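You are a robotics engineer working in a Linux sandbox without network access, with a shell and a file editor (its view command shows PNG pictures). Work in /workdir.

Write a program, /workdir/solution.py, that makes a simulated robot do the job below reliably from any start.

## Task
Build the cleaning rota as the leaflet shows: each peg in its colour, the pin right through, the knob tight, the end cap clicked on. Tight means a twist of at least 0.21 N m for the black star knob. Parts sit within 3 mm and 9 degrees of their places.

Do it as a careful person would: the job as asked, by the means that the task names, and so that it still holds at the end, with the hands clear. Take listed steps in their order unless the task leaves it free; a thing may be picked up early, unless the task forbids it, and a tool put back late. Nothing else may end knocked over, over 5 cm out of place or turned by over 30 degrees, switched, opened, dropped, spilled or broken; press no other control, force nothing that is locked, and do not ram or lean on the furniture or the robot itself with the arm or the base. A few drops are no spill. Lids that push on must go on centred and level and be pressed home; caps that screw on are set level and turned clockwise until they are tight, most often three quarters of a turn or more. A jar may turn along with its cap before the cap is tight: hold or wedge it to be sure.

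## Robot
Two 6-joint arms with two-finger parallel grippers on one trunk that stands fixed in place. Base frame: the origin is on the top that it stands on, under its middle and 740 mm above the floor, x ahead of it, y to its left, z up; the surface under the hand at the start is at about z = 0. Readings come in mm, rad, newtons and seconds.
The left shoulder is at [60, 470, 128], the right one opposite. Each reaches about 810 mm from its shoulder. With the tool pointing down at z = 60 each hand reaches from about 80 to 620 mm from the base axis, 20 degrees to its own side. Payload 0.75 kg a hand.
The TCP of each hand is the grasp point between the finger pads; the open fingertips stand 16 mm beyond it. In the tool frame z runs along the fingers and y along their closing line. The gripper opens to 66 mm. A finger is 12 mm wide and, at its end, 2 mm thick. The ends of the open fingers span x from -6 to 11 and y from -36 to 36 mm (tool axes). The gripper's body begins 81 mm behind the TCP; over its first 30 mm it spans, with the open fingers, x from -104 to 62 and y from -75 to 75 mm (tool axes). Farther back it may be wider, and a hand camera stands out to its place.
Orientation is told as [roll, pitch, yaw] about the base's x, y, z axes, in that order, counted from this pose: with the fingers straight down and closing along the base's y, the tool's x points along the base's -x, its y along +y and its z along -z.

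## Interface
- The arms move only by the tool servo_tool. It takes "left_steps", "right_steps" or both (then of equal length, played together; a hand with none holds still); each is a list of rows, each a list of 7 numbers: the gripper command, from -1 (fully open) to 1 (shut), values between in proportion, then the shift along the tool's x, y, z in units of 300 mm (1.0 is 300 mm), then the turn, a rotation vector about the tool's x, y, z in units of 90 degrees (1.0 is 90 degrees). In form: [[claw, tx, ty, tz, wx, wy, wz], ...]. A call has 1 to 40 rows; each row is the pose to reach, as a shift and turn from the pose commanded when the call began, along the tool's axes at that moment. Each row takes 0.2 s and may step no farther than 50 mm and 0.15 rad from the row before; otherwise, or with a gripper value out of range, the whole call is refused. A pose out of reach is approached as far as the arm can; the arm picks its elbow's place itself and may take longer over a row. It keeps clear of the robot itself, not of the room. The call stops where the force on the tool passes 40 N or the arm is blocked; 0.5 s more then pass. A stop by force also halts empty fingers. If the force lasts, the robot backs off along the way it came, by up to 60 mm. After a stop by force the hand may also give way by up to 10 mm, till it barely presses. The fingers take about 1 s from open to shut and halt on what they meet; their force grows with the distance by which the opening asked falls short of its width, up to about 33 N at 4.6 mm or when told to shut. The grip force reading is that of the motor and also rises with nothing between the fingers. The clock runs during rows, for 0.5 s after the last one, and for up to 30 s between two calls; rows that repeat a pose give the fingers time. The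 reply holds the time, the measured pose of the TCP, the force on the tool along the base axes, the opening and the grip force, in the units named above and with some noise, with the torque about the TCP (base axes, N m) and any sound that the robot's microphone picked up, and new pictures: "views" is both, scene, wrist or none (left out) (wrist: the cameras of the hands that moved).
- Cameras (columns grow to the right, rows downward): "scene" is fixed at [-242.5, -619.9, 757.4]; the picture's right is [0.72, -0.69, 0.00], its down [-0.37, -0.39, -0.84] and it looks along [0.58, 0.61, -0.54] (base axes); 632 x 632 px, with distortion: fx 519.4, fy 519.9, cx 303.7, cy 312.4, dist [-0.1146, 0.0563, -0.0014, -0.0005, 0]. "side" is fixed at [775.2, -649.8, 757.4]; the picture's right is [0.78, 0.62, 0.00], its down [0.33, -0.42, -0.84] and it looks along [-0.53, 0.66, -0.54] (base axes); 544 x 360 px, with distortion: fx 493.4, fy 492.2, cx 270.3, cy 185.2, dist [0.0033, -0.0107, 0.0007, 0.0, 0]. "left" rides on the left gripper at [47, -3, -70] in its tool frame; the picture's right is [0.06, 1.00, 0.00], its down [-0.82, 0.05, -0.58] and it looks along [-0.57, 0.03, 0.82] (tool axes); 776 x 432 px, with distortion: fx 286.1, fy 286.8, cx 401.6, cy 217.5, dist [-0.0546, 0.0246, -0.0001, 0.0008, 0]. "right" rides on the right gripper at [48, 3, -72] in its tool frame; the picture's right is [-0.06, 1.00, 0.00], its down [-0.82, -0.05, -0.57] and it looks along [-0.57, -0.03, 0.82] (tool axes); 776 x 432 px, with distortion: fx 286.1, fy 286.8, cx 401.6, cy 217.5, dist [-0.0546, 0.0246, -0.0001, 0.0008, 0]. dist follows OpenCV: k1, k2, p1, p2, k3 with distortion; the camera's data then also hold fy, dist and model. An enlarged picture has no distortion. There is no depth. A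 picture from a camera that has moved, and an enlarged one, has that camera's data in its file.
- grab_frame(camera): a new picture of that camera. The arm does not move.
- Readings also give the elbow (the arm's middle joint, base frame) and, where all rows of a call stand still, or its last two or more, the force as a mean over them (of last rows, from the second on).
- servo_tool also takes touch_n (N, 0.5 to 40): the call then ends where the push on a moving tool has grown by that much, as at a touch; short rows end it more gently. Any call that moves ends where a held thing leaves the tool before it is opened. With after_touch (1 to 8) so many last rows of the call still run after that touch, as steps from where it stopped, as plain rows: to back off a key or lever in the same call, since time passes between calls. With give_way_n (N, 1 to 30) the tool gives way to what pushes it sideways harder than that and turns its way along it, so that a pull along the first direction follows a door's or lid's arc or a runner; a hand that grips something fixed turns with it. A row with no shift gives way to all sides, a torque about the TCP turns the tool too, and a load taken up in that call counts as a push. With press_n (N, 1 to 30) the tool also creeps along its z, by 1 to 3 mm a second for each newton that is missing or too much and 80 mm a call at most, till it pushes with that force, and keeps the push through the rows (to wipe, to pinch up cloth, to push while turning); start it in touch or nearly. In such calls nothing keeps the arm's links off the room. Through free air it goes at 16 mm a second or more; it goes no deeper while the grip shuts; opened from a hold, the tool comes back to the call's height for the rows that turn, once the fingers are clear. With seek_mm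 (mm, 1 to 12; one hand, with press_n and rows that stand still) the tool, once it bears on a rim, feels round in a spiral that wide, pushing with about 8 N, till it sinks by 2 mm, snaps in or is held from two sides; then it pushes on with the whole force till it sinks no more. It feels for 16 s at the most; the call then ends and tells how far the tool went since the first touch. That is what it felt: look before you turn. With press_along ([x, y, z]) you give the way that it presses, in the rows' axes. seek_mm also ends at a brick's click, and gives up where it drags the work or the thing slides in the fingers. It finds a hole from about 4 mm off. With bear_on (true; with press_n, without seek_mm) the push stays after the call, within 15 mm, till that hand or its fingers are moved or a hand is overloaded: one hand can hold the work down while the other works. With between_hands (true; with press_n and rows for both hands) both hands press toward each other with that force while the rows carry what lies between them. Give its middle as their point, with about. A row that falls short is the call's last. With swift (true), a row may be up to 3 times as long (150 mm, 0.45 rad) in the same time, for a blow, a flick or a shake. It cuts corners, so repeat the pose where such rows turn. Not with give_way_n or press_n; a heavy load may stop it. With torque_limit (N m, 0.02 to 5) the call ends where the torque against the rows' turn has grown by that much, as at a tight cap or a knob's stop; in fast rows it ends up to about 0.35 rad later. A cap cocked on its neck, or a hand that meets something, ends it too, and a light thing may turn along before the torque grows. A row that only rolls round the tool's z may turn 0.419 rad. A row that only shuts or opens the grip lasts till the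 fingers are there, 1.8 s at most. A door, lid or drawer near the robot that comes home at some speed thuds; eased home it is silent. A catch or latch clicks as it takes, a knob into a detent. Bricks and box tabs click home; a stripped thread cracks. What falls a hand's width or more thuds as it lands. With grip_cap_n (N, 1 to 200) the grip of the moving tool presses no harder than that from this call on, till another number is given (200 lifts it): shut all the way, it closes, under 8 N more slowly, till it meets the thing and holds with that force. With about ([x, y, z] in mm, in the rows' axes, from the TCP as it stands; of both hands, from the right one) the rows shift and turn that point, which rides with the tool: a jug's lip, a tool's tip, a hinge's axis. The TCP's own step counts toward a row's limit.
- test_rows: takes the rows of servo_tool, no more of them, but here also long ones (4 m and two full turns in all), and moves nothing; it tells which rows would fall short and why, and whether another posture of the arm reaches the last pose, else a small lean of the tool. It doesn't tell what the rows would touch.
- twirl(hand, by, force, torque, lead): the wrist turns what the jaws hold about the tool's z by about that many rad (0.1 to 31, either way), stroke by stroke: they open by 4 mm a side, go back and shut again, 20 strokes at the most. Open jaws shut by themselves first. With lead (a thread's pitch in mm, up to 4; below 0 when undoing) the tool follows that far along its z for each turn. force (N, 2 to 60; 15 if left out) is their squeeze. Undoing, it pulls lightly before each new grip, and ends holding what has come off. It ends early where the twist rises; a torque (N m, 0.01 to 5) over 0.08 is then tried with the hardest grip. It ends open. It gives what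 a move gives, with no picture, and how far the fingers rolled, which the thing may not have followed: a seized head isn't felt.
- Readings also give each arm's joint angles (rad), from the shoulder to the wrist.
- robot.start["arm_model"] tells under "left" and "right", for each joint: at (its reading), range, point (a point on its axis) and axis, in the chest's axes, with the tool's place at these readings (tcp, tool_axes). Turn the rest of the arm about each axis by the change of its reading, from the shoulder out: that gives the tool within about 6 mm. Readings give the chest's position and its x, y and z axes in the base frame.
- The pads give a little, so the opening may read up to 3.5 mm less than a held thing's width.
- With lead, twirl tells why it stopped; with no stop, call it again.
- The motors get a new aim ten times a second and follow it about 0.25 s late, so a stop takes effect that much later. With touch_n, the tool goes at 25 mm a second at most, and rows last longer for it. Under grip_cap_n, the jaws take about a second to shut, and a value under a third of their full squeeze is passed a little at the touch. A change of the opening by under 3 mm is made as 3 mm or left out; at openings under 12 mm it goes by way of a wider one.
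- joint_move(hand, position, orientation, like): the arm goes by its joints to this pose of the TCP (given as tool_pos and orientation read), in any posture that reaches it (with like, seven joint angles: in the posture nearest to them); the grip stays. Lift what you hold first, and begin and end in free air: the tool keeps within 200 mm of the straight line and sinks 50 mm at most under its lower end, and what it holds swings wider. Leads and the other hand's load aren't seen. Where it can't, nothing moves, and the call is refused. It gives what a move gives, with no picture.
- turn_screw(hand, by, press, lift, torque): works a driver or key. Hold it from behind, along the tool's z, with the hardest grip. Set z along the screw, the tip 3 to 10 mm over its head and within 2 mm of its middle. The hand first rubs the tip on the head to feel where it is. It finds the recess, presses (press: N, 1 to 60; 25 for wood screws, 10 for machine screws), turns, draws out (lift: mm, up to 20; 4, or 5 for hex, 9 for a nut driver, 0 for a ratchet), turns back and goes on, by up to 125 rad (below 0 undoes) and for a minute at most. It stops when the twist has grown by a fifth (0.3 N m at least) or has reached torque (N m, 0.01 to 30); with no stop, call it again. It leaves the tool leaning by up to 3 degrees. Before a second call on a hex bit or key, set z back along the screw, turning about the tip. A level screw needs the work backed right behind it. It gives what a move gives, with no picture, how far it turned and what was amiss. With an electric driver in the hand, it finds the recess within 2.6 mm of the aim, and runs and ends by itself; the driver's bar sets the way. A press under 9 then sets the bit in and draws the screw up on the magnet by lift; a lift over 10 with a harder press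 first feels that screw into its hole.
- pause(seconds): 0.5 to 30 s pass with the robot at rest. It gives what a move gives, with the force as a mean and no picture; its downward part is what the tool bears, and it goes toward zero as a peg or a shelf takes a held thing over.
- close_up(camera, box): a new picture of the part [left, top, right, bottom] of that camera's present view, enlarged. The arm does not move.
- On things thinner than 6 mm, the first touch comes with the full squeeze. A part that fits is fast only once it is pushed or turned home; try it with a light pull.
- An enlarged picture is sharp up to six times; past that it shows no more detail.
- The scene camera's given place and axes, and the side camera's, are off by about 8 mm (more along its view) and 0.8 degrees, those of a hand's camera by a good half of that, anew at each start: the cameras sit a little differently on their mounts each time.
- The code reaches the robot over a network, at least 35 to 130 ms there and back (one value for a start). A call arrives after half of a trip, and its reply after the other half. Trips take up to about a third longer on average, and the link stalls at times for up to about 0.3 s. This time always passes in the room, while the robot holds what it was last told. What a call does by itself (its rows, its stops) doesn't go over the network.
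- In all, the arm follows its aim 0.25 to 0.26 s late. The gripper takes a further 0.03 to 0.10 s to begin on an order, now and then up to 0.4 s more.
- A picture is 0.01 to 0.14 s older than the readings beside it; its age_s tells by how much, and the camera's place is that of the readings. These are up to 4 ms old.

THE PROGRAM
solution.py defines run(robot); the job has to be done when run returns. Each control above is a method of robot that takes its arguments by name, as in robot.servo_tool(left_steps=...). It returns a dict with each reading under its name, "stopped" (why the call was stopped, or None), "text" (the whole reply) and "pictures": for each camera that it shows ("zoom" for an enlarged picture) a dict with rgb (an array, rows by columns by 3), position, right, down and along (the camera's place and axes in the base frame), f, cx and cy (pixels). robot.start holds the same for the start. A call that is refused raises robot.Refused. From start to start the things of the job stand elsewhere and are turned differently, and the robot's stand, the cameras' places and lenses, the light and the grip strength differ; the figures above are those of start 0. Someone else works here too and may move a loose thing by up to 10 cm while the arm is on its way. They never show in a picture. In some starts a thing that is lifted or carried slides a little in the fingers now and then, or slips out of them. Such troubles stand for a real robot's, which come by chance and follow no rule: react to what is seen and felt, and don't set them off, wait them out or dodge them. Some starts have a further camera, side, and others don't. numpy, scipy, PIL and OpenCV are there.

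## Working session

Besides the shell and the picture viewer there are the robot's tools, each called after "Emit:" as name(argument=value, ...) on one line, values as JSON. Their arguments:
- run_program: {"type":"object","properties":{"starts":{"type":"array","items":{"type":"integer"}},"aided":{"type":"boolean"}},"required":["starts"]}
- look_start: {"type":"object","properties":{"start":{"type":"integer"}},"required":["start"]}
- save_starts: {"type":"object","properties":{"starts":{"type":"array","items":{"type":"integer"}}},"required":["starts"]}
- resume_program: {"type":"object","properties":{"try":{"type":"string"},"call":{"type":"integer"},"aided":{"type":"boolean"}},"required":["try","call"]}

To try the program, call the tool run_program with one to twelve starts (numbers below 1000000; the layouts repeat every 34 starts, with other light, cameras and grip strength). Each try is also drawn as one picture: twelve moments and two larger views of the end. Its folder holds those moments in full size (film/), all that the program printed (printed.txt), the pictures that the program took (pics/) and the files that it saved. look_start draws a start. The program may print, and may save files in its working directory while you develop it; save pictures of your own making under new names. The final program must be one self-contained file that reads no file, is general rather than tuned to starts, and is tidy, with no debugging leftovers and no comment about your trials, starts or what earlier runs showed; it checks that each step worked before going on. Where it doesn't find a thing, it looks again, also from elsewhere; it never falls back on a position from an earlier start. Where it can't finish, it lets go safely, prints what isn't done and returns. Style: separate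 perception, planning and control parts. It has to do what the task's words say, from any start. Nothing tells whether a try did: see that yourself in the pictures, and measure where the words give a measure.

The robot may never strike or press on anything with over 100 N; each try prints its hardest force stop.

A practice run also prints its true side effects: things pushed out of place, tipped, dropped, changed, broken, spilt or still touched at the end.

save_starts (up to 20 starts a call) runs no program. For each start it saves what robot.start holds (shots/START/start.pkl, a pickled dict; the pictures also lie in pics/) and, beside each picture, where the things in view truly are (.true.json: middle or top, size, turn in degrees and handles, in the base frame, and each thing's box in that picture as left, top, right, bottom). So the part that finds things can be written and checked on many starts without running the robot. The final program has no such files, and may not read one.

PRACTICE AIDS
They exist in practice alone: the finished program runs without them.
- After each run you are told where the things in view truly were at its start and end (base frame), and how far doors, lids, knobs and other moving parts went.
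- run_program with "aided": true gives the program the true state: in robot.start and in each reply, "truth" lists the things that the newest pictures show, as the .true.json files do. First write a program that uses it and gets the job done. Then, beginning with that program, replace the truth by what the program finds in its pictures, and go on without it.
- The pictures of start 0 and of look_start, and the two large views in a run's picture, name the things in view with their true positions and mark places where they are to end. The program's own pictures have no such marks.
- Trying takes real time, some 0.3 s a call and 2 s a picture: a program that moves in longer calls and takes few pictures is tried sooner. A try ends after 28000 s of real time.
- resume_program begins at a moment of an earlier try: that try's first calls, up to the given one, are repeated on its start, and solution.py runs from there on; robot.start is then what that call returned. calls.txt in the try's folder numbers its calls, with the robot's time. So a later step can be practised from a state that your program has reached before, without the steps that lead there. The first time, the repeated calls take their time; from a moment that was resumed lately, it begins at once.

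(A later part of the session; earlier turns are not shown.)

```bash
cd /workdir; cat src/30_views.py src/35_colour.py src/40_fit.py src/45_votes.py
```

```text
# ======================================================================================
# Perception: hand cameras and their calibration
# ======================================================================================

class HandModel:
    """Where a hand and its camera truly are for given joint readings."""

    SPREAD = np.r_[np.radians([1, 0.5, 0.5, 2.5, 1.5, 2.5]), np.radians([0, 0.02, 0.05, 0.1, 0.1, 0]),
                   3, 3, 6, np.radians([0.35, 0.35, 0.35]), 2, 2, 1, np.radians([0.4, 0.4, 0])]

    def __init__(self, chain, mount):
        self.chain, self.given_mount = chain, mount
        self.adjust(np.zeros(len(self.SPREAD)))

    def adjust(self, errors):
        """Takes the errors of joints, sag, camera mount and arm base, in units of SPREAD."""
        self.errors = errors
        self.offset, self.sag, shift, turn, slide, lean = np.split(errors * self.SPREAD, [6, 12, 15, 18, 21])
        self.mount = self.given_mount @ pose(shift, rot_of(turn))
        self.base = turned(pose(slide), rot_of(lean), self.chain.shoulder)

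    def tool(self, angles):
        return self.base @ self.chain.forward(angles + self.offset + self.sag * self.chain.load(angles))

    def camera(self, angles):
        return self.tool(angles) @ self.mount

    def as_read(self, shift):
        """A true shift, in the axes that the readings are given in."""
        return shift @ self.base[:3, :3] @ rot(2, self.offset[0])

    def solve(self, tool):
        angles = self.chain.solve(inverse(self.base) @ tool) - self.offset
        return angles - self.sag * self.chain.load(angles)


class View:
    """One undistorted picture of a hand's camera, with the readings it was taken at."""

    def __init__(self, picture, hand, read, opening):
        self.hand, self.read, self.opening, self.exposure = hand, read, opening, 1.0
        self.focal = np.array([picture["f"], picture.get("fy", picture["f"])])
        self.centre = np.array([picture["cx"], picture["cy"]]) - 0.5
        self.rgb = np.ascontiguousarray(picture["rgb"], np.uint8)
        self.size = np.array(self.rgb.shape[1::-1])
        if picture.get("dist") is not None:
            lens = np.vstack([np.c_[np.diag(self.focal), self.centre], UP])
            maps = cv2.initUndistortRectifyMap(lens, np.array(picture["dist"], float), None, lens,
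                                               tuple(self.size), cv2.CV_32FC1)
            self.rgb = cv2.remap(self.rgb, *maps, cv2.INTER_CUBIC, borderMode=cv2.BORDER_REPLICATE)
        self.locate()

    def locate(self):
        self.tool = self.hand.tool(self.read)
        self.camera = self.tool @ self.hand.mount
        self.eye = self.camera[:3, 3]
        fingers = self.cover(apply(self.tool, finger_pieces(self.opening)))
        self.free = cv2.dilate(fingers, None, iterations=int(2 + self.focal[0] / 200)) == 0
        self.free[[0, 1, -2, -1]] = self.free[:, [0, 1, -2, -1]] = False

    def cover(self, pieces):
        """The mask of the pixels that show these convex pieces."""
        mask = np.zeros(self.rgb.shape[:2], np.uint8)
        for corners in pieces:
            cv2.fillConvexPoly(mask, cv2.convexHull(np.rint(self.project(corners)).astype(np.int32)), 1)
        return mask

    def specks(self):
        """Rays, sizes and descriptors of the small marks in the picture."""
        sift = cv2.SIFT_create(900, contrastThreshold=0.025, enable_precise_upscale=True)
        keys, marks = sift.detectAndCompute(cv2.cvtColor(self.rgb, cv2.COLOR_RGB2GRAY),
                                            self.free.astype(np.uint8))
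        spots = np.array([(*key.pt, key.size) for key in keys]).reshape(-1, 3)
        small = spots[:, 2] < 10
        rays = self.local_rays(spots[small, :2])
        return rays, spots[small, 2] * rays[:, 2] ** 1.5, unit(np.sqrt(marks[small])) if keys else None

    def edges(self):
        """For each pixel, its edge's doubled direction, scaled up to 127 by how plain the edge is."""
        tones = np.log(cv2.GaussianBlur(self.rgb.astype(np.float32), (0, 0), 0.7) + 30)
        tones += tones - tones.mean(2, keepdims=True)
        dx, dy = (cv2.Sobel(tones, -1, *order, scale=1 / 8) for order in ((1, 0), (0, 1)))
        doubled = np.dstack([(dx * dx - dy * dy).sum(2), (2 * dx * dy).sum(2)])
        size = length(doubled)
        return (127 * doubled / (cv2.dilate(size, None) * 0.3 + size * 0.7 + 0.05 ** 2)[..., None]).astype(np.int8)

    def labels(self):
        return name_colours(self.rgb, self.hand.table * self.exposure)

    def shows(self, middle, radius):
        """About how much of a ball is in the picture and clear of the fingers."""
        around = middle + radius * np.vstack([np.zeros(3), np.eye(3), -np.eye(3)]) * 0.7
        return (read_at(self.free, self.project(around)) & (self.depth(around) > 30)).mean()

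    def depth(self, points):
        return (points - self.eye) @ self.camera[:3, 2]

    def project(self, points):
        local = (points - self.eye) @ self.camera[:3, :3]
        return local[..., :2] / np.maximum(local[..., 2:], 5.0) * self.focal + self.centre

    def local_rays(self, pixels):
        flat = (pixels - self.centre) / self.focal
        return unit(np.concatenate([flat, np.ones(flat.shape[:-1] + (1,))], -1))

    def at_height(self, pixels, z):
        rays = self.local_rays(pixels) @ self.camera[:3, :3].T
        return self.eye + rays * (z - self.eye[2]) / np.minimum(rays[..., 2:], -0.05)


class Ties:
    """Pairs of rays from two views that show the same speck of texture."""

    def __init__(self, views):
        self.views = views
        specks = [(k, *view.specks) for k, view in enumerate(views) if len(view.specks[0]) > 10]
        found = []
        for (a, rays_a, sizes_a, marks_a), (b, rays_b, sizes_b, marks_b) in itertools.combinations(specks, 2):
            if 30 < length(views[a].eye - views[b].eye) < 600:
                gap = 1 - marks_a @ marks_b.T
                best, (first, second) = gap.argmin(1), np.partition(gap, 1, axis=1)[:, :2].T
                good = (first < 0.55 * second) & (gap.argmin(0)[best] == np.arange(len(best)))
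                found.append((np.tile([a, b], (good.sum(), 1)),
                              np.stack([rays_a[good], rays_b[best[good]]], 1),
                              sizes_a[good] / sizes_b[best[good]]))
        self.which, self.rays, self.growth = map(np.concatenate, zip(*found))

    def cameras(self):
        return np.array([view.hand.camera(view.read) for view in self.views])

    def cross(self, cameras):
        """Where each pair of rays meets, by which angle they miss, how well they fix the
        point's height (rad per mm) and whether the point is believable."""
        eyes = cameras[self.which, :3, 3]
        a, b = np.einsum("nkij,nkj->kni", cameras[self.which, :3, :3], self.rays)
        base, normal = eyes[:, 1] - eyes[:, 0], np.cross(a, b)
        off_a, off_b = np.cross(base, a), np.cross(base, b)
        miss = (base * normal).sum(1) / np.hypot(length(off_a), length(off_b))
        far_a, far_b = ((off * normal).sum(1) / (normal ** 2).sum(1) for off in (off_b, off_a))
        points = (eyes.sum(1) + far_a[:, None] * a + far_b[:, None] * b) / 2
        sound = ((np.minimum(far_a, far_b) > 100) & (np.maximum(far_a, far_b) < 900) & (points[:, 2] > -80)
                 & (abs(np.log(abs(self.growth * far_a / far_b))) < 0.55))
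        return points, miss, length(normal) / np.hypot(far_a, far_b), sound


def calibrate(hands, views, board=None):
    """Fits the hand models so that all views agree with each other and with the height of the
    board's sheet. Returns the points that the views share."""
    ties, nudge = Ties(views), 1e-3

    def cross(errors):
        for hand, share in zip(hands, np.split(errors, len(hands))):
            hand.adjust(share)
        return ties.cross(ties.cameras())

    errors = np.concatenate([hand.errors for hand in hands])
    for scale in np.geomspace(0.05 if board is None else 0.004, 0.001, 7):
        points, miss, grip, sound = cross(errors)
        level = sound & (abs(points[:, 2] - BOARD_TOP) < 8) & (board is not None)
        if board is not None:
            level &= (abs(apply(inverse(board), points)[:, :2]) < 105).all(1)
        tries = [cross(errors + step) for step in nudge * np.eye(len(errors) + 1)[:, 1:]]
        tries = np.array([np.r_[t[1][sound], (grip * (t[0][:, 2] - BOARD_TOP))[level]] for t in tries])
        slopes, change = (tries[1:] - tries[0]) / nudge, 0 * errors
        for _ in range(12):
            weighted = slopes * 0.2 * scale ** 2 / (scale ** 2 + (tries[0] + change @ slopes) ** 2) ** 2
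            change = -np.linalg.solve(weighted @ slopes.T + np.eye(len(errors)), weighted @ tries[0] + errors)
        errors = errors + change
    points, miss, grip, sound = cross(errors)
    for view in views:
        view.locate()
    return points[sound & (abs(miss) < 0.0015) & (grip > 3e-4)]

# ======================================================================================
# Perception: colours
# ======================================================================================

PAINTS = COLOURS + ["grey", "table", "wood", "teal", "cream", "steel", "ink", None]
# How much a pixel that is named by one paint speaks for another; plain paints show as mere edges.
ALIKE = {"white": {"grey": 0.8}, "black": {"grey": 0.6}, "cream": {"white": 1, "grey": 0.8},
         "steel": {"white": 1, "grey": 1, "black": 0.7, "wood": 0.4}, "orange": {"wood": 0.3}, "wood": {"orange": 0.6},
         "teal": {"blue": 0.5, "black": 0.6}}
LIKENESS = np.array([[ALIKE.get(a, {}).get(b, a == b) for b in PAINTS] for a in PAINTS], np.float32)
PLAIN = np.array([paint in ("ink", None) for paint in PAINTS])
UNPAINTED = PLAIN + 0.6 * np.array([paint == "steel" for paint in PAINTS])
SHADE = np.array([{"ink": 1, "cream": -1}.get(paint, 0) for paint in PAINTS])


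def name_colours(rgb, table):
    """The paint of each pixel, judged against the colour that the table has for this camera."""
    balance = (np.array([0.915, 1.0, 0.885]) / table).astype(np.float32)
    red, green, blue = cv2.split(cv2.GaussianBlur(rgb * balance, (0, 0), 0.8))
    light = (red + green + blue) / 3
    warm, sunny = (red - green) / (light + 0.15), ((red + green) / 2 - blue) / (light + 0.15)
    depth, hue = cv2.cartToPolar(warm, sunny, angleInDegrees=True)
    faded = light / (light + 0.15)
    rules = [("white", rgb.min(2) > 235),
             ("table", (np.hypot(warm + 0.1 * faded, 0.7 * (sunny - 0.09 * faded)) < 0.055 * faded) & (light > 0.22)),
             ("black", (depth < 0.18) & (light < 0.55)),
             ("grey", (depth < 0.18) & (light < 0.95)),
             ("white", depth < 0.18),
             ("red", ((hue < 40) | (hue > 345)) & (depth > 0.3)),
             ("orange", (hue < 64) & (depth > 0.72)),
             ("yellow", (hue > 70) & (hue < 115) & (depth > 0.48)),
             ("wood", (hue < 115) | (hue > 345)),
             ("green", hue < 190), ("teal", hue < 233), ("blue", hue < 272)]
    return np.select([rule for _, rule in rules], [PAINTS.index(paint) for paint, _ in rules],
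                     PAINTS.index("purple")).astype(np.uint8)


def table_colour(views):
    """The commonest colour where these views meet the table."""
    pixels, colours = np.mgrid[4:views[0].size[0]:8, 4:views[0].size[1]:8].reshape(2, -1).T, []
    for view in views:
        x, y, _ = view.at_height(pixels, 0).T
        on_table = (x > 0) & (x < 480) & (y > -380) & (y < 750) & read_at(view.free, pixels)
        colours.append(read_at(cv2.blur(view.rgb, (5, 5)), pixels[on_table]))
    colours = np.vstack(colours).astype(float)
    colours = colours[(colours.min(1) > 50) & (colours.max(1) < 245)]
    tints = np.log(colours[:, ::2] / colours[:, 1:2])
    greenish = tints.sum(1) < np.percentile(tints.sum(1), 50)
    for reach in (0.1, 0.06, 0.04):
        greenish = length(tints - np.median(tints[greenish], 0)) < reach
    return np.median(colours[greenish], 0)


def read_at(image, pixels):
    """The image's values at the nearest pixels."""
    column, row = np.moveaxis(np.rint(pixels).astype(int), -1, 0)
    return image[row.clip(0, image.shape[0] - 1), column.clip(0, image.shape[1] - 1)]


# ======================================================================================
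# Perception: fitting a shape's edges to views
# ======================================================================================

class Outline:
    """Points along those edges of a shape that a view can show, with their outward normals."""

    def __init__(self, shape, place, view, screens=(), lenient=False):
        spacing = 3 * length(apply(place, shape.middle) - view.eye) / view.focal[0]
        points, tangents, paints = shape.rims(place, view.project, spacing)
        seen = read_at(view.free, view.project(points)) & (view.depth(points) > 30)
        seen[seen] = ~shape.hides(place, view.eye, points[seen], -0.2)
        for thing in screens:
            seen[seen] = ~thing.shape.hides(thing.place, view.eye, points[seen], 1.0)
        self.view, self.points, self.paints, self.share = view, points[seen], paints[seen], seen.mean()
        along = unit(view.project(self.points + 0.1 * unit(tangents[seen])) - view.project(self.points))
        self.normals = along[:, ::-1] * [-1, 1]
        if lenient:
            plain = (np.minimum(*self.sides(view.project(self.points))) < 0.5) | (UNPAINTED[self.paints] > 0)
            self.points, self.paints, self.normals = self.points[plain], self.paints[plain], self.normals[plain]

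    def sides(self, pixels):
        """How like each edge's paint the picture is just inside and just outside of it."""
        return [LIKENESS[self.paints, read_at(self.view.labels, pixels + step * self.normals)] for step in (-2.0, 2.5)]

    def support(self, points):
        """From 0 to 1: how well the picture shows the right edge at each of the moved points."""
        pixels, (nx, ny) = self.view.project(points), self.normals.T
        edge = (read_at(self.view.edges, pixels) * np.c_[nx * nx - ny * ny, 2 * nx * ny]).sum(-1).clip(0) / 127
        return (0.25 + 0.75 * edge) * (0.25 + 0.75 * self.painted(pixels))

    def painted(self, pixels):
        return np.maximum(np.subtract(*self.sides(pixels)), UNPAINTED[self.paints])

    def offsets(self, reach):
        """How far out along its normal each edge shows in the picture, and how surely."""
        steps = np.arange(-reach - 0.5, reach + 0.6, 0.5)
        pixels = self.view.project(self.points) + steps[:, None, None] * self.normals
        across = self.normals[:, ::-1] * [-1, 1]
        profile = np.mean([cv2.remap(self.view.rgb, (pixels + k * across).astype(np.float32), None,
                                     cv2.INTER_CUBIC) for k in (-1, 0, 1)], 0)
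        slope = 2 * ndimage.gaussian_filter1d(profile, 1.3, 0, 1, mode="nearest") / (profile.mean((0, 2))[:, None] + 30)
        strength = length(slope) * (slope.sum(-1) * SHADE[self.paints] >= 0)
        low, peak, high = strength[:-2], strength[1:-1], strength[2:]
        merit = ((peak > low) & (peak >= high)) * peak ** 2 / (peak ** 2 + 0.06 ** 2) \
            * (0.3 + 0.7 * self.painted(pixels[1:-1]))
        best = (merit * np.exp(-(steps[1:-1, None] / reach) ** 2)).argmax(0), np.arange(len(self.points))
        fine = 0.25 * (high - low)[best] / np.maximum((2 * peak - low - high)[best], 1e-6)
        return steps[1:-1][best[0]] + fine.clip(-0.5, 0.5), merit[best]


class Fit:
    """Moves a shape from a guessed place to where it best matches some views. The spread tells
    how far it may shift along, and turn about, the axes of a frame, by default one at its middle.
    A lenient fit leaves out the edges that lie before something of the same colour."""

    def __init__(self, shape, place, views, spread, frame=None, screens=(), lenient=False):
        self.shape, self.guess, self.screens, self.lenient = shape, place, screens, lenient
        self.spread, middle = np.r_[spread[:3], np.radians(spread[3:])], apply(place, shape.middle)
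        self.frame, self.twist = pose(middle) if frame is None else frame, np.zeros(6)
        merits = [view.shows(middle, shape.radius) / length(view.eye - middle) for view in views]
        self.views = [views[k] for k in np.argsort(merits)[-7:]]

    def placed(self, twist):
        twist = twist * self.spread
        move = pose(twist[..., :3], Rotation.from_rotvec(twist[..., 3:]).as_matrix())
        return self.frame @ move @ inverse(self.frame) @ self.guess

    @property
    def place(self):
        return trued(self.placed(self.twist))

    def outlines(self):
        outlines = [Outline(self.shape, self.place, view, self.screens, self.lenient) for view in self.views]
        return [outline for outline in outlines if len(outline.points) > 5]

    def search(self, tries=400):
        chance = np.random.default_rng(0)
        for width in (1.0, 0.4, 0.15):
            twists = self.twist + width * np.vstack([np.zeros(6), chance.normal(size=(tries, 6))])
            moves, total = self.placed(twists) @ inverse(self.place), np.zeros(len(twists))
            for outline in self.outlines():
                total += outline.support(outline.points @ moves[:, :3, :3].transpose(0, 2, 1)
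                                         + moves[:, None, :3, 3]).sum(1)
            self.twist = twists[total.argmax()] * (self.spread > 0)
        return self

    def refine(self, *close_ups):
        self.views = [*self.views, *close_ups]
        for reach in (3.5, 2.5, 2.0):
            moves = self.placed(self.twist + 1e-3 * np.eye(6)) @ inverse(self.place)
            slopes, offsets, merits = [np.zeros((0, 7))], [[]], [[]]
            for outline in self.outlines():
                pixels = outline.view.project(outline.points)
                shifts = [outline.view.project(apply(move, outline.points)) - pixels for move in moves]
                # The last unknown is by how much blur and glare swell all the edges.
                slopes.append(np.c_[1e3 * (shifts * outline.normals).sum(-1).T, np.full(len(pixels), 0.2)])
                offset, merit = outline.offsets(reach)
                offsets.append(offset)
                merits.append(merit)
            slopes, offsets, merits = map(np.concatenate, (slopes, offsets, merits))
            change = np.zeros(7)
            for scale in (reach / 2, reach / 3, 0.6, 0.6):
                weighted = slopes.T * 3 * merits / (1 + ((offsets - slopes @ change) / scale) ** 2) ** 1.5
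                change = np.linalg.solve(weighted @ slopes + np.eye(7), weighted @ offsets - np.r_[self.twist, 0])
            self.twist = self.twist + change[:6]
        outlines = self.outlines()
        self.seen = sum(outline.share for outline in outlines)
        self.score = sum(o.share * o.support(o.points).mean() for o in outlines) / (self.seen + 0.02)
        return self


# ======================================================================================
# Perception: searching the table
# ======================================================================================

class Votes:
    """For each cell of the space just above the table, how many views see each paint there."""

    CORNER, CELL, SIZE = np.array([-120.0, -510.0, 0.0]), np.array([3.0, 3.0, 4.0]), (290, 470, 16)

    def __init__(self, views):
        self.views, self.counts = views, np.zeros((PAINTS.index("cream"), *self.SIZE), np.uint8)
        for view in views:
            labels = np.where(view.free, view.labels + 1, 0).astype(np.uint8)
            lens = np.vstack([np.c_[np.diag(view.focal), view.centre], UP]) @ view.camera[:3, :3].T
            near = length(self.spots(0) - view.eye) < 1.9 * view.eye[2]
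            for level in range(self.SIZE[2]):
                corner = self.CORNER + level * self.CELL * UP - view.eye
                mapping = lens @ np.c_[np.diag(self.CELL)[:, [1, 0]], corner]
                seen = near * cv2.warpPerspective(labels, mapping, self.SIZE[1::-1],
                                                  flags=cv2.INTER_NEAREST | cv2.WARP_INVERSE_MAP)
                cells = np.nonzero(seen)
                self.counts[(seen[cells] - 1, *cells, level)] += 1
        self.total, self.shares = self.counts.sum(0, np.uint8), {}

    def spots(self, z):
        return np.dstack([*np.indices(self.SIZE[:2]), np.zeros(self.SIZE[:2])]) * self.CELL + self.CORNER + z * UP

    def share(self, paint):
        if paint not in self.shares:
            votes = sum(weight * count for weight, count in zip(LIKENESS[PAINTS.index(paint)], self.counts) if weight)
            self.shares[paint] = (votes / (self.total + np.float32(0.7))).astype(np.float16)
        return self.shares[paint]

    def heights(self):
        """How high things may stand, given that no view sees the table through them."""
        return self.CELL[2] * np.cumprod((self.share("table") < 0.15) & (self.total > 0), 2, np.uint8).sum(2)

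    @classmethod
    def cells(cls, points):
        return np.rint((points - cls.CORNER) / cls.CELL).astype(int)

    @classmethod
    def read(cls, field, point):
        """The value that a map of the table, or of the space above it, has nearest to a point."""
        return field[tuple(cls.cells(point).clip(0, np.subtract(cls.SIZE, 1))[:field.ndim])]

    @classmethod
    def footprint(cls, pieces):
        mask = np.zeros(cls.SIZE[:2], np.uint8)
        for corners in pieces:
            cv2.fillConvexPoly(mask, cv2.convexHull(cls.cells(corners)[:, 1::-1].astype(np.int32)), 1)
        return mask > 0

    def guesses(self, shape, posture, ground):
        """The likeliest places of a shape in a posture, best first, as (merit, place). The ground
        gives the height of what it may rest on, and is NaN where it cannot be."""
        inset = max(2.5, shape.radius / 20)
        points, tangents, paints = shape.rims(posture, lambda spots: spots[:, :2] * [1, -1], 2.5 * inset)
        points, inward, paints = (a[~PLAIN[paints]] for a in (points, unit(np.cross(UP, tangents)), paints))
        main = np.bincount(paints).argmax()
        spots = self.blots(PAINTS[main], points[paints == main], ground)
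        even = np.ptp(length(points[paints == main, :2])) < 1 and shape.radius < 50
        yaws = np.linspace(0, 2 * np.pi, 1 if even else int(3 * shape.radius / inset), endpoint=False)
        merits, strides = np.zeros((len(spots), len(yaws)), np.float32), np.array(self.total.strides)
        starts = (self.cells(spots) @ strides)[:, None]
        for sign, step in ((1, inset), (-1, -1.6 * inset)):
            for probe, paint in zip(points + step * inward, paints):
                reach = self.cells(rot(2, yaws) @ probe + self.CORNER) @ strides
                merits += sign / len(points) * self.share(PAINTS[paint]).take(starts + reach, mode="clip")
        found = []
        while len(found) < 4 and merits.max(initial=0) > 0.05:
            spot, turn = np.unravel_index(merits.argmax(), merits.shape)
            found.append((merits[spot, turn], pose(spots[spot], rot(2, yaws[turn])) @ posture))
            merits[np.outer(length(spots - spots[spot]) < shape.radius, np.cos(yaws - yaws[turn]) > -0.5)] = 0
        return found

    def blots(self, paint, rim, ground):
        """The spots on the ground over which the paint gathers in about the size of a rim."""
        spots, size = self.spots(np.nan_to_num(ground)[..., None]), length(rim[:, :2]).mean()
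        level = self.cells(spots + rim[:, 2].mean() * UP)[..., 2:].clip(0, self.SIZE[2] - 1)
        blot = np.take_along_axis(self.share(paint), level, 2)[..., 0].astype(np.float32) * (ground >= 0)
        blot = ndimage.uniform_filter(ndimage.maximum_filter(blot, 3), int(size / 2)) * (ground >= 0)
        hopeful = (blot > 0.2) & (blot > 0.8 * ndimage.maximum_filter(blot, int(size / 2)))
        return spots[ndimage.binary_dilation(hopeful, iterations=2) & (ground >= 0)]
```

```bash
cd /workdir; cat src/50_scene.py
```

```text
class Scene:
    """What is known of the things on the table."""

    def __init__(self, parts, shoulders):
        self.board, self.parts = Part("board", BOARD, play=(1.5, 1.5, 0.7, 0.1, 0.1, 1), match=0.48), parts
        self.named = {thing.name: thing for thing in [self.board, *parts]}
        self.holders = [Part("rack", RACK), Part("stand", STAND), Part("block", BLOCK)]
        self.trunk = [Thing(Shape([lathed([(48, 0), (48, 70)]), lathed([(32, 0), (32, 900)])]))]
        self.trunk += [Thing(Shape([lathed([(117, 0), (117, 86)], None, at)])) for at in shoulders]
        self.clutter, self.foreign = [], np.zeros(Votes.SIZE[:2], bool)
        self.forget()

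    def forget(self):
        """Drops what was known of everything but the board and what is built on it."""
        self.fixed, self.bare, self.tidy = self.trunk[:], np.zeros(Votes.SIZE[:2]), np.ones(Votes.SIZE[:2])
        for thing in self.holders + self.parts:
            if not thing.built:
                thing.place = None

    def things(self, *left_out):
        return [thing for thing in [self.board, *self.holders, *self.parts, *self.fixed]
                if thing.place is not None and thing not in left_out]

    def obstacles(self, *left_out):
        return self.things(*left_out) + self.clutter

    def goal(self, part, host="board"):
        """The built place of a part, reckoned from the board or from another part."""
        return self.named[host].place @ pose(np.subtract(part.goal, self.named[host].goal))

    def lane(self, part, height):
        """The pose that a part has to have at some height above its built place."""
        if part.shape is PIN:
            return self.pin_lane(part, height)
        if part.is_peg:
            return self.peg_lane(part, height)
        # A pointer that is let go snug against the post does not droop.
        snug = 1.4 * unit(LOCK) * (part.shape is POINTER and height < 3)
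        return self.goal(part, part.host) @ pose(height * UP + snug)

    def pin_lane(self, pin, height):
        """The pin leans with a drooping pointer, which would otherwise clamp it, and on its way
        down it draws the holes of the pointer, the disc and the socket into line."""
        socket, disc, pointer = (inverse(self.board.place) @ self.named[name].place @ pose(LOCK + 4 * UP)
                                 for name in pin.guides)
        bearing = np.interp(height, [8, 14, 23, 30], [heading(hole[:3, 3]) for hole in (socket, disc, disc, pointer)])
        lean, z = np.clip(pointer[2, 1] - 0.12, 0, 0.045), pin.goal[2] + height
        radius = length(pointer[:2, 3]) + lean * (z - pointer[2, 3])
        return self.board.place @ pose(rot(2, bearing) @ [radius, 0, z], rot(0, lean))

    def peg_lane(self, peg, height):
        """Once in its hole, a peg keeps to the inner side, where rubbing does not rock the disc. On its
        way down it turns the disc back if that has crept round within the play of the pin."""
        disc = self.named["disc"]
        skew = (inverse(self.board.place) @ disc.place)[1, 0]
        back = (skew + 0.005 * np.sign(skew)) * (abs(skew) > 0.022) * np.interp(height, [2, 12], [1, 0])
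        inward = -0.35 * unit(peg.goal * [1, 1, 0]) * (height < peg.entry - 2)
        return disc.place @ pose(rot(2, -back) @ (peg.goal - disc.goal) + inward + height * UP)

    def rise(self, part, place):
        """By how much, at most, a part at this place stands above its built place."""
        off = inverse(self.goal(part, part.host)) @ place
        return (apply(off, part.shape.corners) - part.shape.corners)[:, 2].max()

    def is_home(self, part, place):
        """Whether a part at this place sits in or on what takes it."""
        off = inverse(self.goal(part, part.host)) @ place
        *aside, above = apply(off, part.shape.middle) - part.shape.middle
        return (np.hypot(*aside) < 3 + 4 * part.captive and above > -4 and off[2, 2] > 0.95
                and self.rise(part, place) < (16 if part.captive else 4.5 if part.shape is CAP else 3)
                and (not part.yaws or abs(off[0, 0]) > 0.95))

    def is_missed(self, part, views):
        """Whether the views show the empty hole of a peg, whose ring alone looks much like the peg."""
        if not part.is_peg:
            return False
        hole = Thing(PEG_HOLE, self.goal(part, "disc"))
        fit = Fit(PEG_HOLE, hole.place, views, [0.5, 0.5, 0, 0, 0, 0],
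                  screens=neighbours(hole, self.things(part, self.named["disc"]))).refine()
        if fit.score > 0.5: TRACE("  hole", part.name, fit)  # DEV
        return fit.seen > 0.5 and fit.score > 0.56

    def move(self, thing, place):
        for part in self.parts:
            if part.built and thing.name in ("board", part.host):
                part.place = place @ inverse(thing.place) @ part.place
        thing.place = place

    def track(self, thing, views, least=None, screens=(), close_up=None):
        """Corrects the place of a thing from new views, unless it is hidden in them.
        Returns False if they show that it is not there."""
        screens = [*screens, *neighbours(thing, self.things(thing))]
        if thing.built or thing is self.board:
            spread, frame, wider = np.array(thing.play), thing.place, 3
        else:
            turn = 3 if thing.yaws or abs(thing.place[2, 2]) < 0.9 else 0
            spread, frame, wider = np.array([2, 2, 0.2, 0, 0, turn]), None, [3, 3, 1, 0, 0, 3]
        near, far = (Fit(thing.shape, thing.place, views, spread * scale, frame, screens).search().refine()
                     for scale in (1, wider))
        fit = far if far.score > near.score + 0.08 and far.seen > 0.5 * near.seen else near
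        TRACE("  track", thing.name, "FAR" * (fit is far), fit, fit.twist * fit.spread * [1, 1, 1, 57, 57, 57])  # DEV
        if fit.seen > 0.05 and fit.score > (least or thing.match):
            self.move(thing, (fit.refine(close_up) if close_up else fit).place)
            if close_up: TRACE("   zoom", fit, fit.twist * fit.spread * [1, 1, 1, 57, 57, 57])  # DEV
            return True
        return fit.seen < 0.1

    def confirm(self, part, views):
        """Whether the views show a part in its built place."""
        return not self.is_missed(part, views) and self.track(part, views) and self.is_home(part, part.place)

    def review(self, views):
        """Follows the built parts, and takes back those that have not stayed in their places. Returns these."""
        astray = [part for part in self.parts
                  if part.built and not self.confirm(part, views) and not (part.captive and part.done)]
        for part in astray:
            part.built = part.done = False
        return astray

    def grounds(self, part, others):
        """Maps of the height of what a part may rest on, each with how likely that is."""
        table, tops = self.bare.copy(), np.full_like(self.bare, np.nan)
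        for thing in others:
            if thing.shape in (BOARD, DISC, RACK):
                corners = apply(thing.place, thing.shape.solids[0].corners)
                tops[Votes.footprint([corners])] = corners[:, 2].max()
        table[tops > 0] = np.nan
        return [(table, 1.0), (tops, 0.7)] if part in self.parts else [(table, 1.0)]

    def seats(self, part, views):
        """The places that holders and the board have for a part."""
        seats = [holder.place @ pose(seat) for holder in self.holders
                 if holder.place is not None and holder.name == part.holder for seat in SEATS[holder.name]]
        if part.handled and self.named[part.host].place is not None and not self.is_missed(part, views):
            seats += [shifted(self.goal(part, part.host), height * UP) for height in ((0, 9) if part.is_peg else (0,))]
        return seats

    def is_decoy(self, part, place):
        """Whether what looks like a part at this place is known to be something else."""
        if part.handled and Votes.read(self.foreign, apply(place, part.shape.middle)):
            return True
        return (part.is_peg and self.named["disc"].place is not None and abs(place[2, 2]) > 0.9
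                and length((place - self.goal(part, "disc"))[:2, 3]) < 20)

    def sightings(self, part, votes, others):
        """Fits of the part at its likeliest places."""
        top, guesses, fits = part.shape.solids[-1], [], []
        for (ground, odds), posture in itertools.product(self.grounds(part, others), part.postures):
            vacant = [(merit, place) for merit, place in votes.guesses(part.shape, posture, ground)
                      if is_vacant(Thing(part.shape, place), others) and not self.is_decoy(part, place)]
            guesses += [(odds * merit * 0.85 ** rank, odds, place) for rank, (merit, place) in enumerate(vacant)]
        guesses.sort(key=lambda guess: -guess[0])
        guesses = [guess[1:] for guess in guesses[:8] if guess[0] > 0.45 * guesses[0][0]]
        guesses += [(1.25, place) for place in self.seats(part, votes.views)
                    if not part.is_peg or votes.read(votes.share(top.paint), apply(place, top.corners.mean(0))) > 0.1]
        if part.place is not None:
            guesses.append((1.0, part.place))
        for odds, place in guesses:
            screens, turn = neighbours(Thing(part.shape, place), others), 250 / part.shape.radius
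            fit = Fit(part.shape, place, votes.views, [2.5, 2.5, 0.4, 0, 0, turn], screens=screens).search(200).refine()
            if part.handled:
                askew = Fit(part.shape, fit.place, votes.views, [3, 3, 3, turn, turn, turn], screens=screens)
                fit = askew if askew.search().refine().score > fit.score + 0.06 else fit
            middle = apply(fit.place, part.shape.middle)
            if 0.3 < place[2, 2] < 0.95 and clearance(set(others) - set(self.fixed), apply(place, top.corners)).min() > 6:
                odds /= 2       # it would lean on nothing
            fit.score *= odds * min(votes.read(self.tidy, middle) / 0.85, 1) * 0.6 ** part.doubts(middle)
            fits.append(fit)
        return fits

    def find(self, parts, votes, least):
        """Gives each place to the part that matches it best."""
        fits = [(part, fit) for part in parts for fit in self.sightings(part, votes, self.things())]
        self.fits = fits  # DEV
        for part, fit in sorted(fits, key=lambda pair: -pair[1].score):
            home = part.handled and self.is_home(part, fit.place)
            if part.place is None and fit.score > least and (home or is_vacant(fit, self.things())):
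                part.place, part.built = fit.place, home
                part.score = fit.score  # DEV

    def find_board(self, votes):
        fits = [fit for fit in self.sightings(self.board, votes, self.fixed) if fit.score > 0.3]
        if not fits:
            raise Setback("the board is not to be seen")
        # Only the socket tells the quarter turns of the sheet apart, until the disc hides it.
        places = max(fits, key=lambda fit: fit.score).place @ pose(rotation=rot(2, np.arange(4) * np.pi / 2))
        if self.named["disc"].handled:
            merits = places[:, :3, 0] @ self.board.place[:3, 0]
        else:
            merits = [sum(votes.read(votes.share("red"), spot) for spot in apply(place, circle(6, 24, LOCK)))
                      for place in places]
        self.move(self.board, places[np.argmax(merits)])

    def take_stock(self, votes):
        """Finds all that is not built yet, and whatever else stands on the table."""
        rack, stand, block = self.holders
        loose = [part for part in self.parts if not part.built]
        self.forget()
        self.find([rack] + [part for part in loose if part.shape is DISC], votes, 0.3)
        self.map_leaflets(votes)
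        stand.shape = STAND_WITH_PLATE
        self.find([stand], votes, 0.25)
        stand.shape = STAND
        self.find([block], votes, 0.3)
        self.bare[ndimage.binary_dilation(self.covered(votes, 36), iterations=2)] = np.nan
        self.tidy = ndimage.uniform_filter(1.0 * ((votes.share("table")[..., 0] > 0.15) | self.footprints(6)), 25)
        self.find([part for part in loose if part.shape is not DISC], votes, 0.2)
        self.map_clutter(votes)
        plate = self.named["plate"]
        if plate in loose and plate.place is not None and plate.place[0, 1] < 0:
            plate.place = plate.place @ pose(rotation=rot(2, np.pi))

    def footprints(self, margin):
        covered = Votes.footprint([apply(thing.place, thing.shape.corners) for thing in self.things()])
        return ndimage.binary_dilation(covered, np.ones((3, 3)), int(margin / Votes.CELL[0]))

    def covered(self, votes, width):
        """Where unknown things of at least this width hide the table."""
        cells = int(width / Votes.CELL[0])
        return ndimage.binary_opening((votes.heights() > 0) & ~self.footprints(6), np.ones((cells, cells)))

    def map_leaflets(self, votes):
        """Whatever covers the table broadly up to its far edge is taken as a sheet leaning away."""
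        broad = self.covered(votes, 51)
        spots = votes.spots(0)
        far = spots[:, 0, 0] < 660
        behind = np.cumprod(broad[far][::-1], 0)[::-1]
        patches, count = ndimage.label(behind * ~behind[spots[far, 0, 0] < 430].any(0))
        for patch in range(1, count + 1):
            foot = rim_of(spots[far][patches == patch], 2)
            self.fixed.append(Thing(Shape([Solid(np.vstack([foot, foot + [173, 0, 300]]))])))
        self.bare[Votes.footprint([thing.shape.corners for thing in self.fixed])] = np.nan

    def map_clutter(self, votes):
        heights, spots = votes.heights(), votes.spots(0)
        patches = ndimage.label(ndimage.binary_opening((heights > 6) & ~self.footprints(6), np.ones((3, 3))))[0]
        strange = np.isin(patches, patches[~self.footprints(21)]) & (patches > 0) & (spots[..., 0] > 0)
        if not any(part.handled for part in self.parts):
            self.foreign = ndimage.binary_dilation(strange, iterations=2)
        tiles = (patches * 1e4 + spots[..., :2] // 120 @ [100, 1])[strange]
        self.clutter = [Thing(Shape([prism(rim_of(spots[strange][tiles == tile], 2),
                                           np.percentile(heights[strange][tiles == tile], 80))]))
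                        for tile in np.unique(tiles)]


def rim_of(spots, margin):
    """A coarse convex outline round some spots on the table."""
    grown = (spots[:, None] + oblong(-margin, margin, -margin, margin, 0)).reshape(-1, 3)
    rim = cv2.approxPolyDP(cv2.convexHull(grown[:, :2].astype(np.float32)), 1.5, True)[:, 0]
    return np.c_[rim, np.zeros(len(rim))]


def is_vacant(thing, others):
    return clearance(others, apply(thing.place, thing.shape.solids[-1].corners.mean(0)), 5.0) > 2.5


def neighbours(thing, others):
    return [other for other in others
            if length(other.middle - thing.middle) < other.shape.radius + thing.shape.radius + 85]


def track_load(load, view, close_up=None):
    """Corrects where a held thing sits in the tool's frame. Returns False if it has clearly slid."""
    def fit(spread):
        return Fit(load.shape, view.tool @ load.place, [view], spread, view.tool @ pose(PAD), lenient=True)

    steady = fit([0.7, 0.3, 0.6, 0.5, 1.2, 0.5]).refine()
    slid = fit([3, 0.3, 3, 0.5, 8, 4 if load.shape is DISC else 0.5]).search().refine()
    best = slid if slid.score > steady.score + 0.1 + 0.005 * slid.twist @ slid.twist else steady
    TRACE("  held", steady, steady.twist * steady.spread * [1, 1, 1, 57, 57, 57], "SLID" if best is slid else "or", slid, slid.twist * slid.spread * [1, 1, 1, 57, 57, 57])  # DEV
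    if close_up: TRACE("   zoom", copy.copy(best).refine(close_up), (copy.copy(best).refine(close_up).twist - best.twist) * best.spread * [1, 1, 1, 57, 57, 57])  # DEV
    load.place = inverse(view.tool) @ (best.refine(close_up) if close_up else best).place
    return best is steady
```

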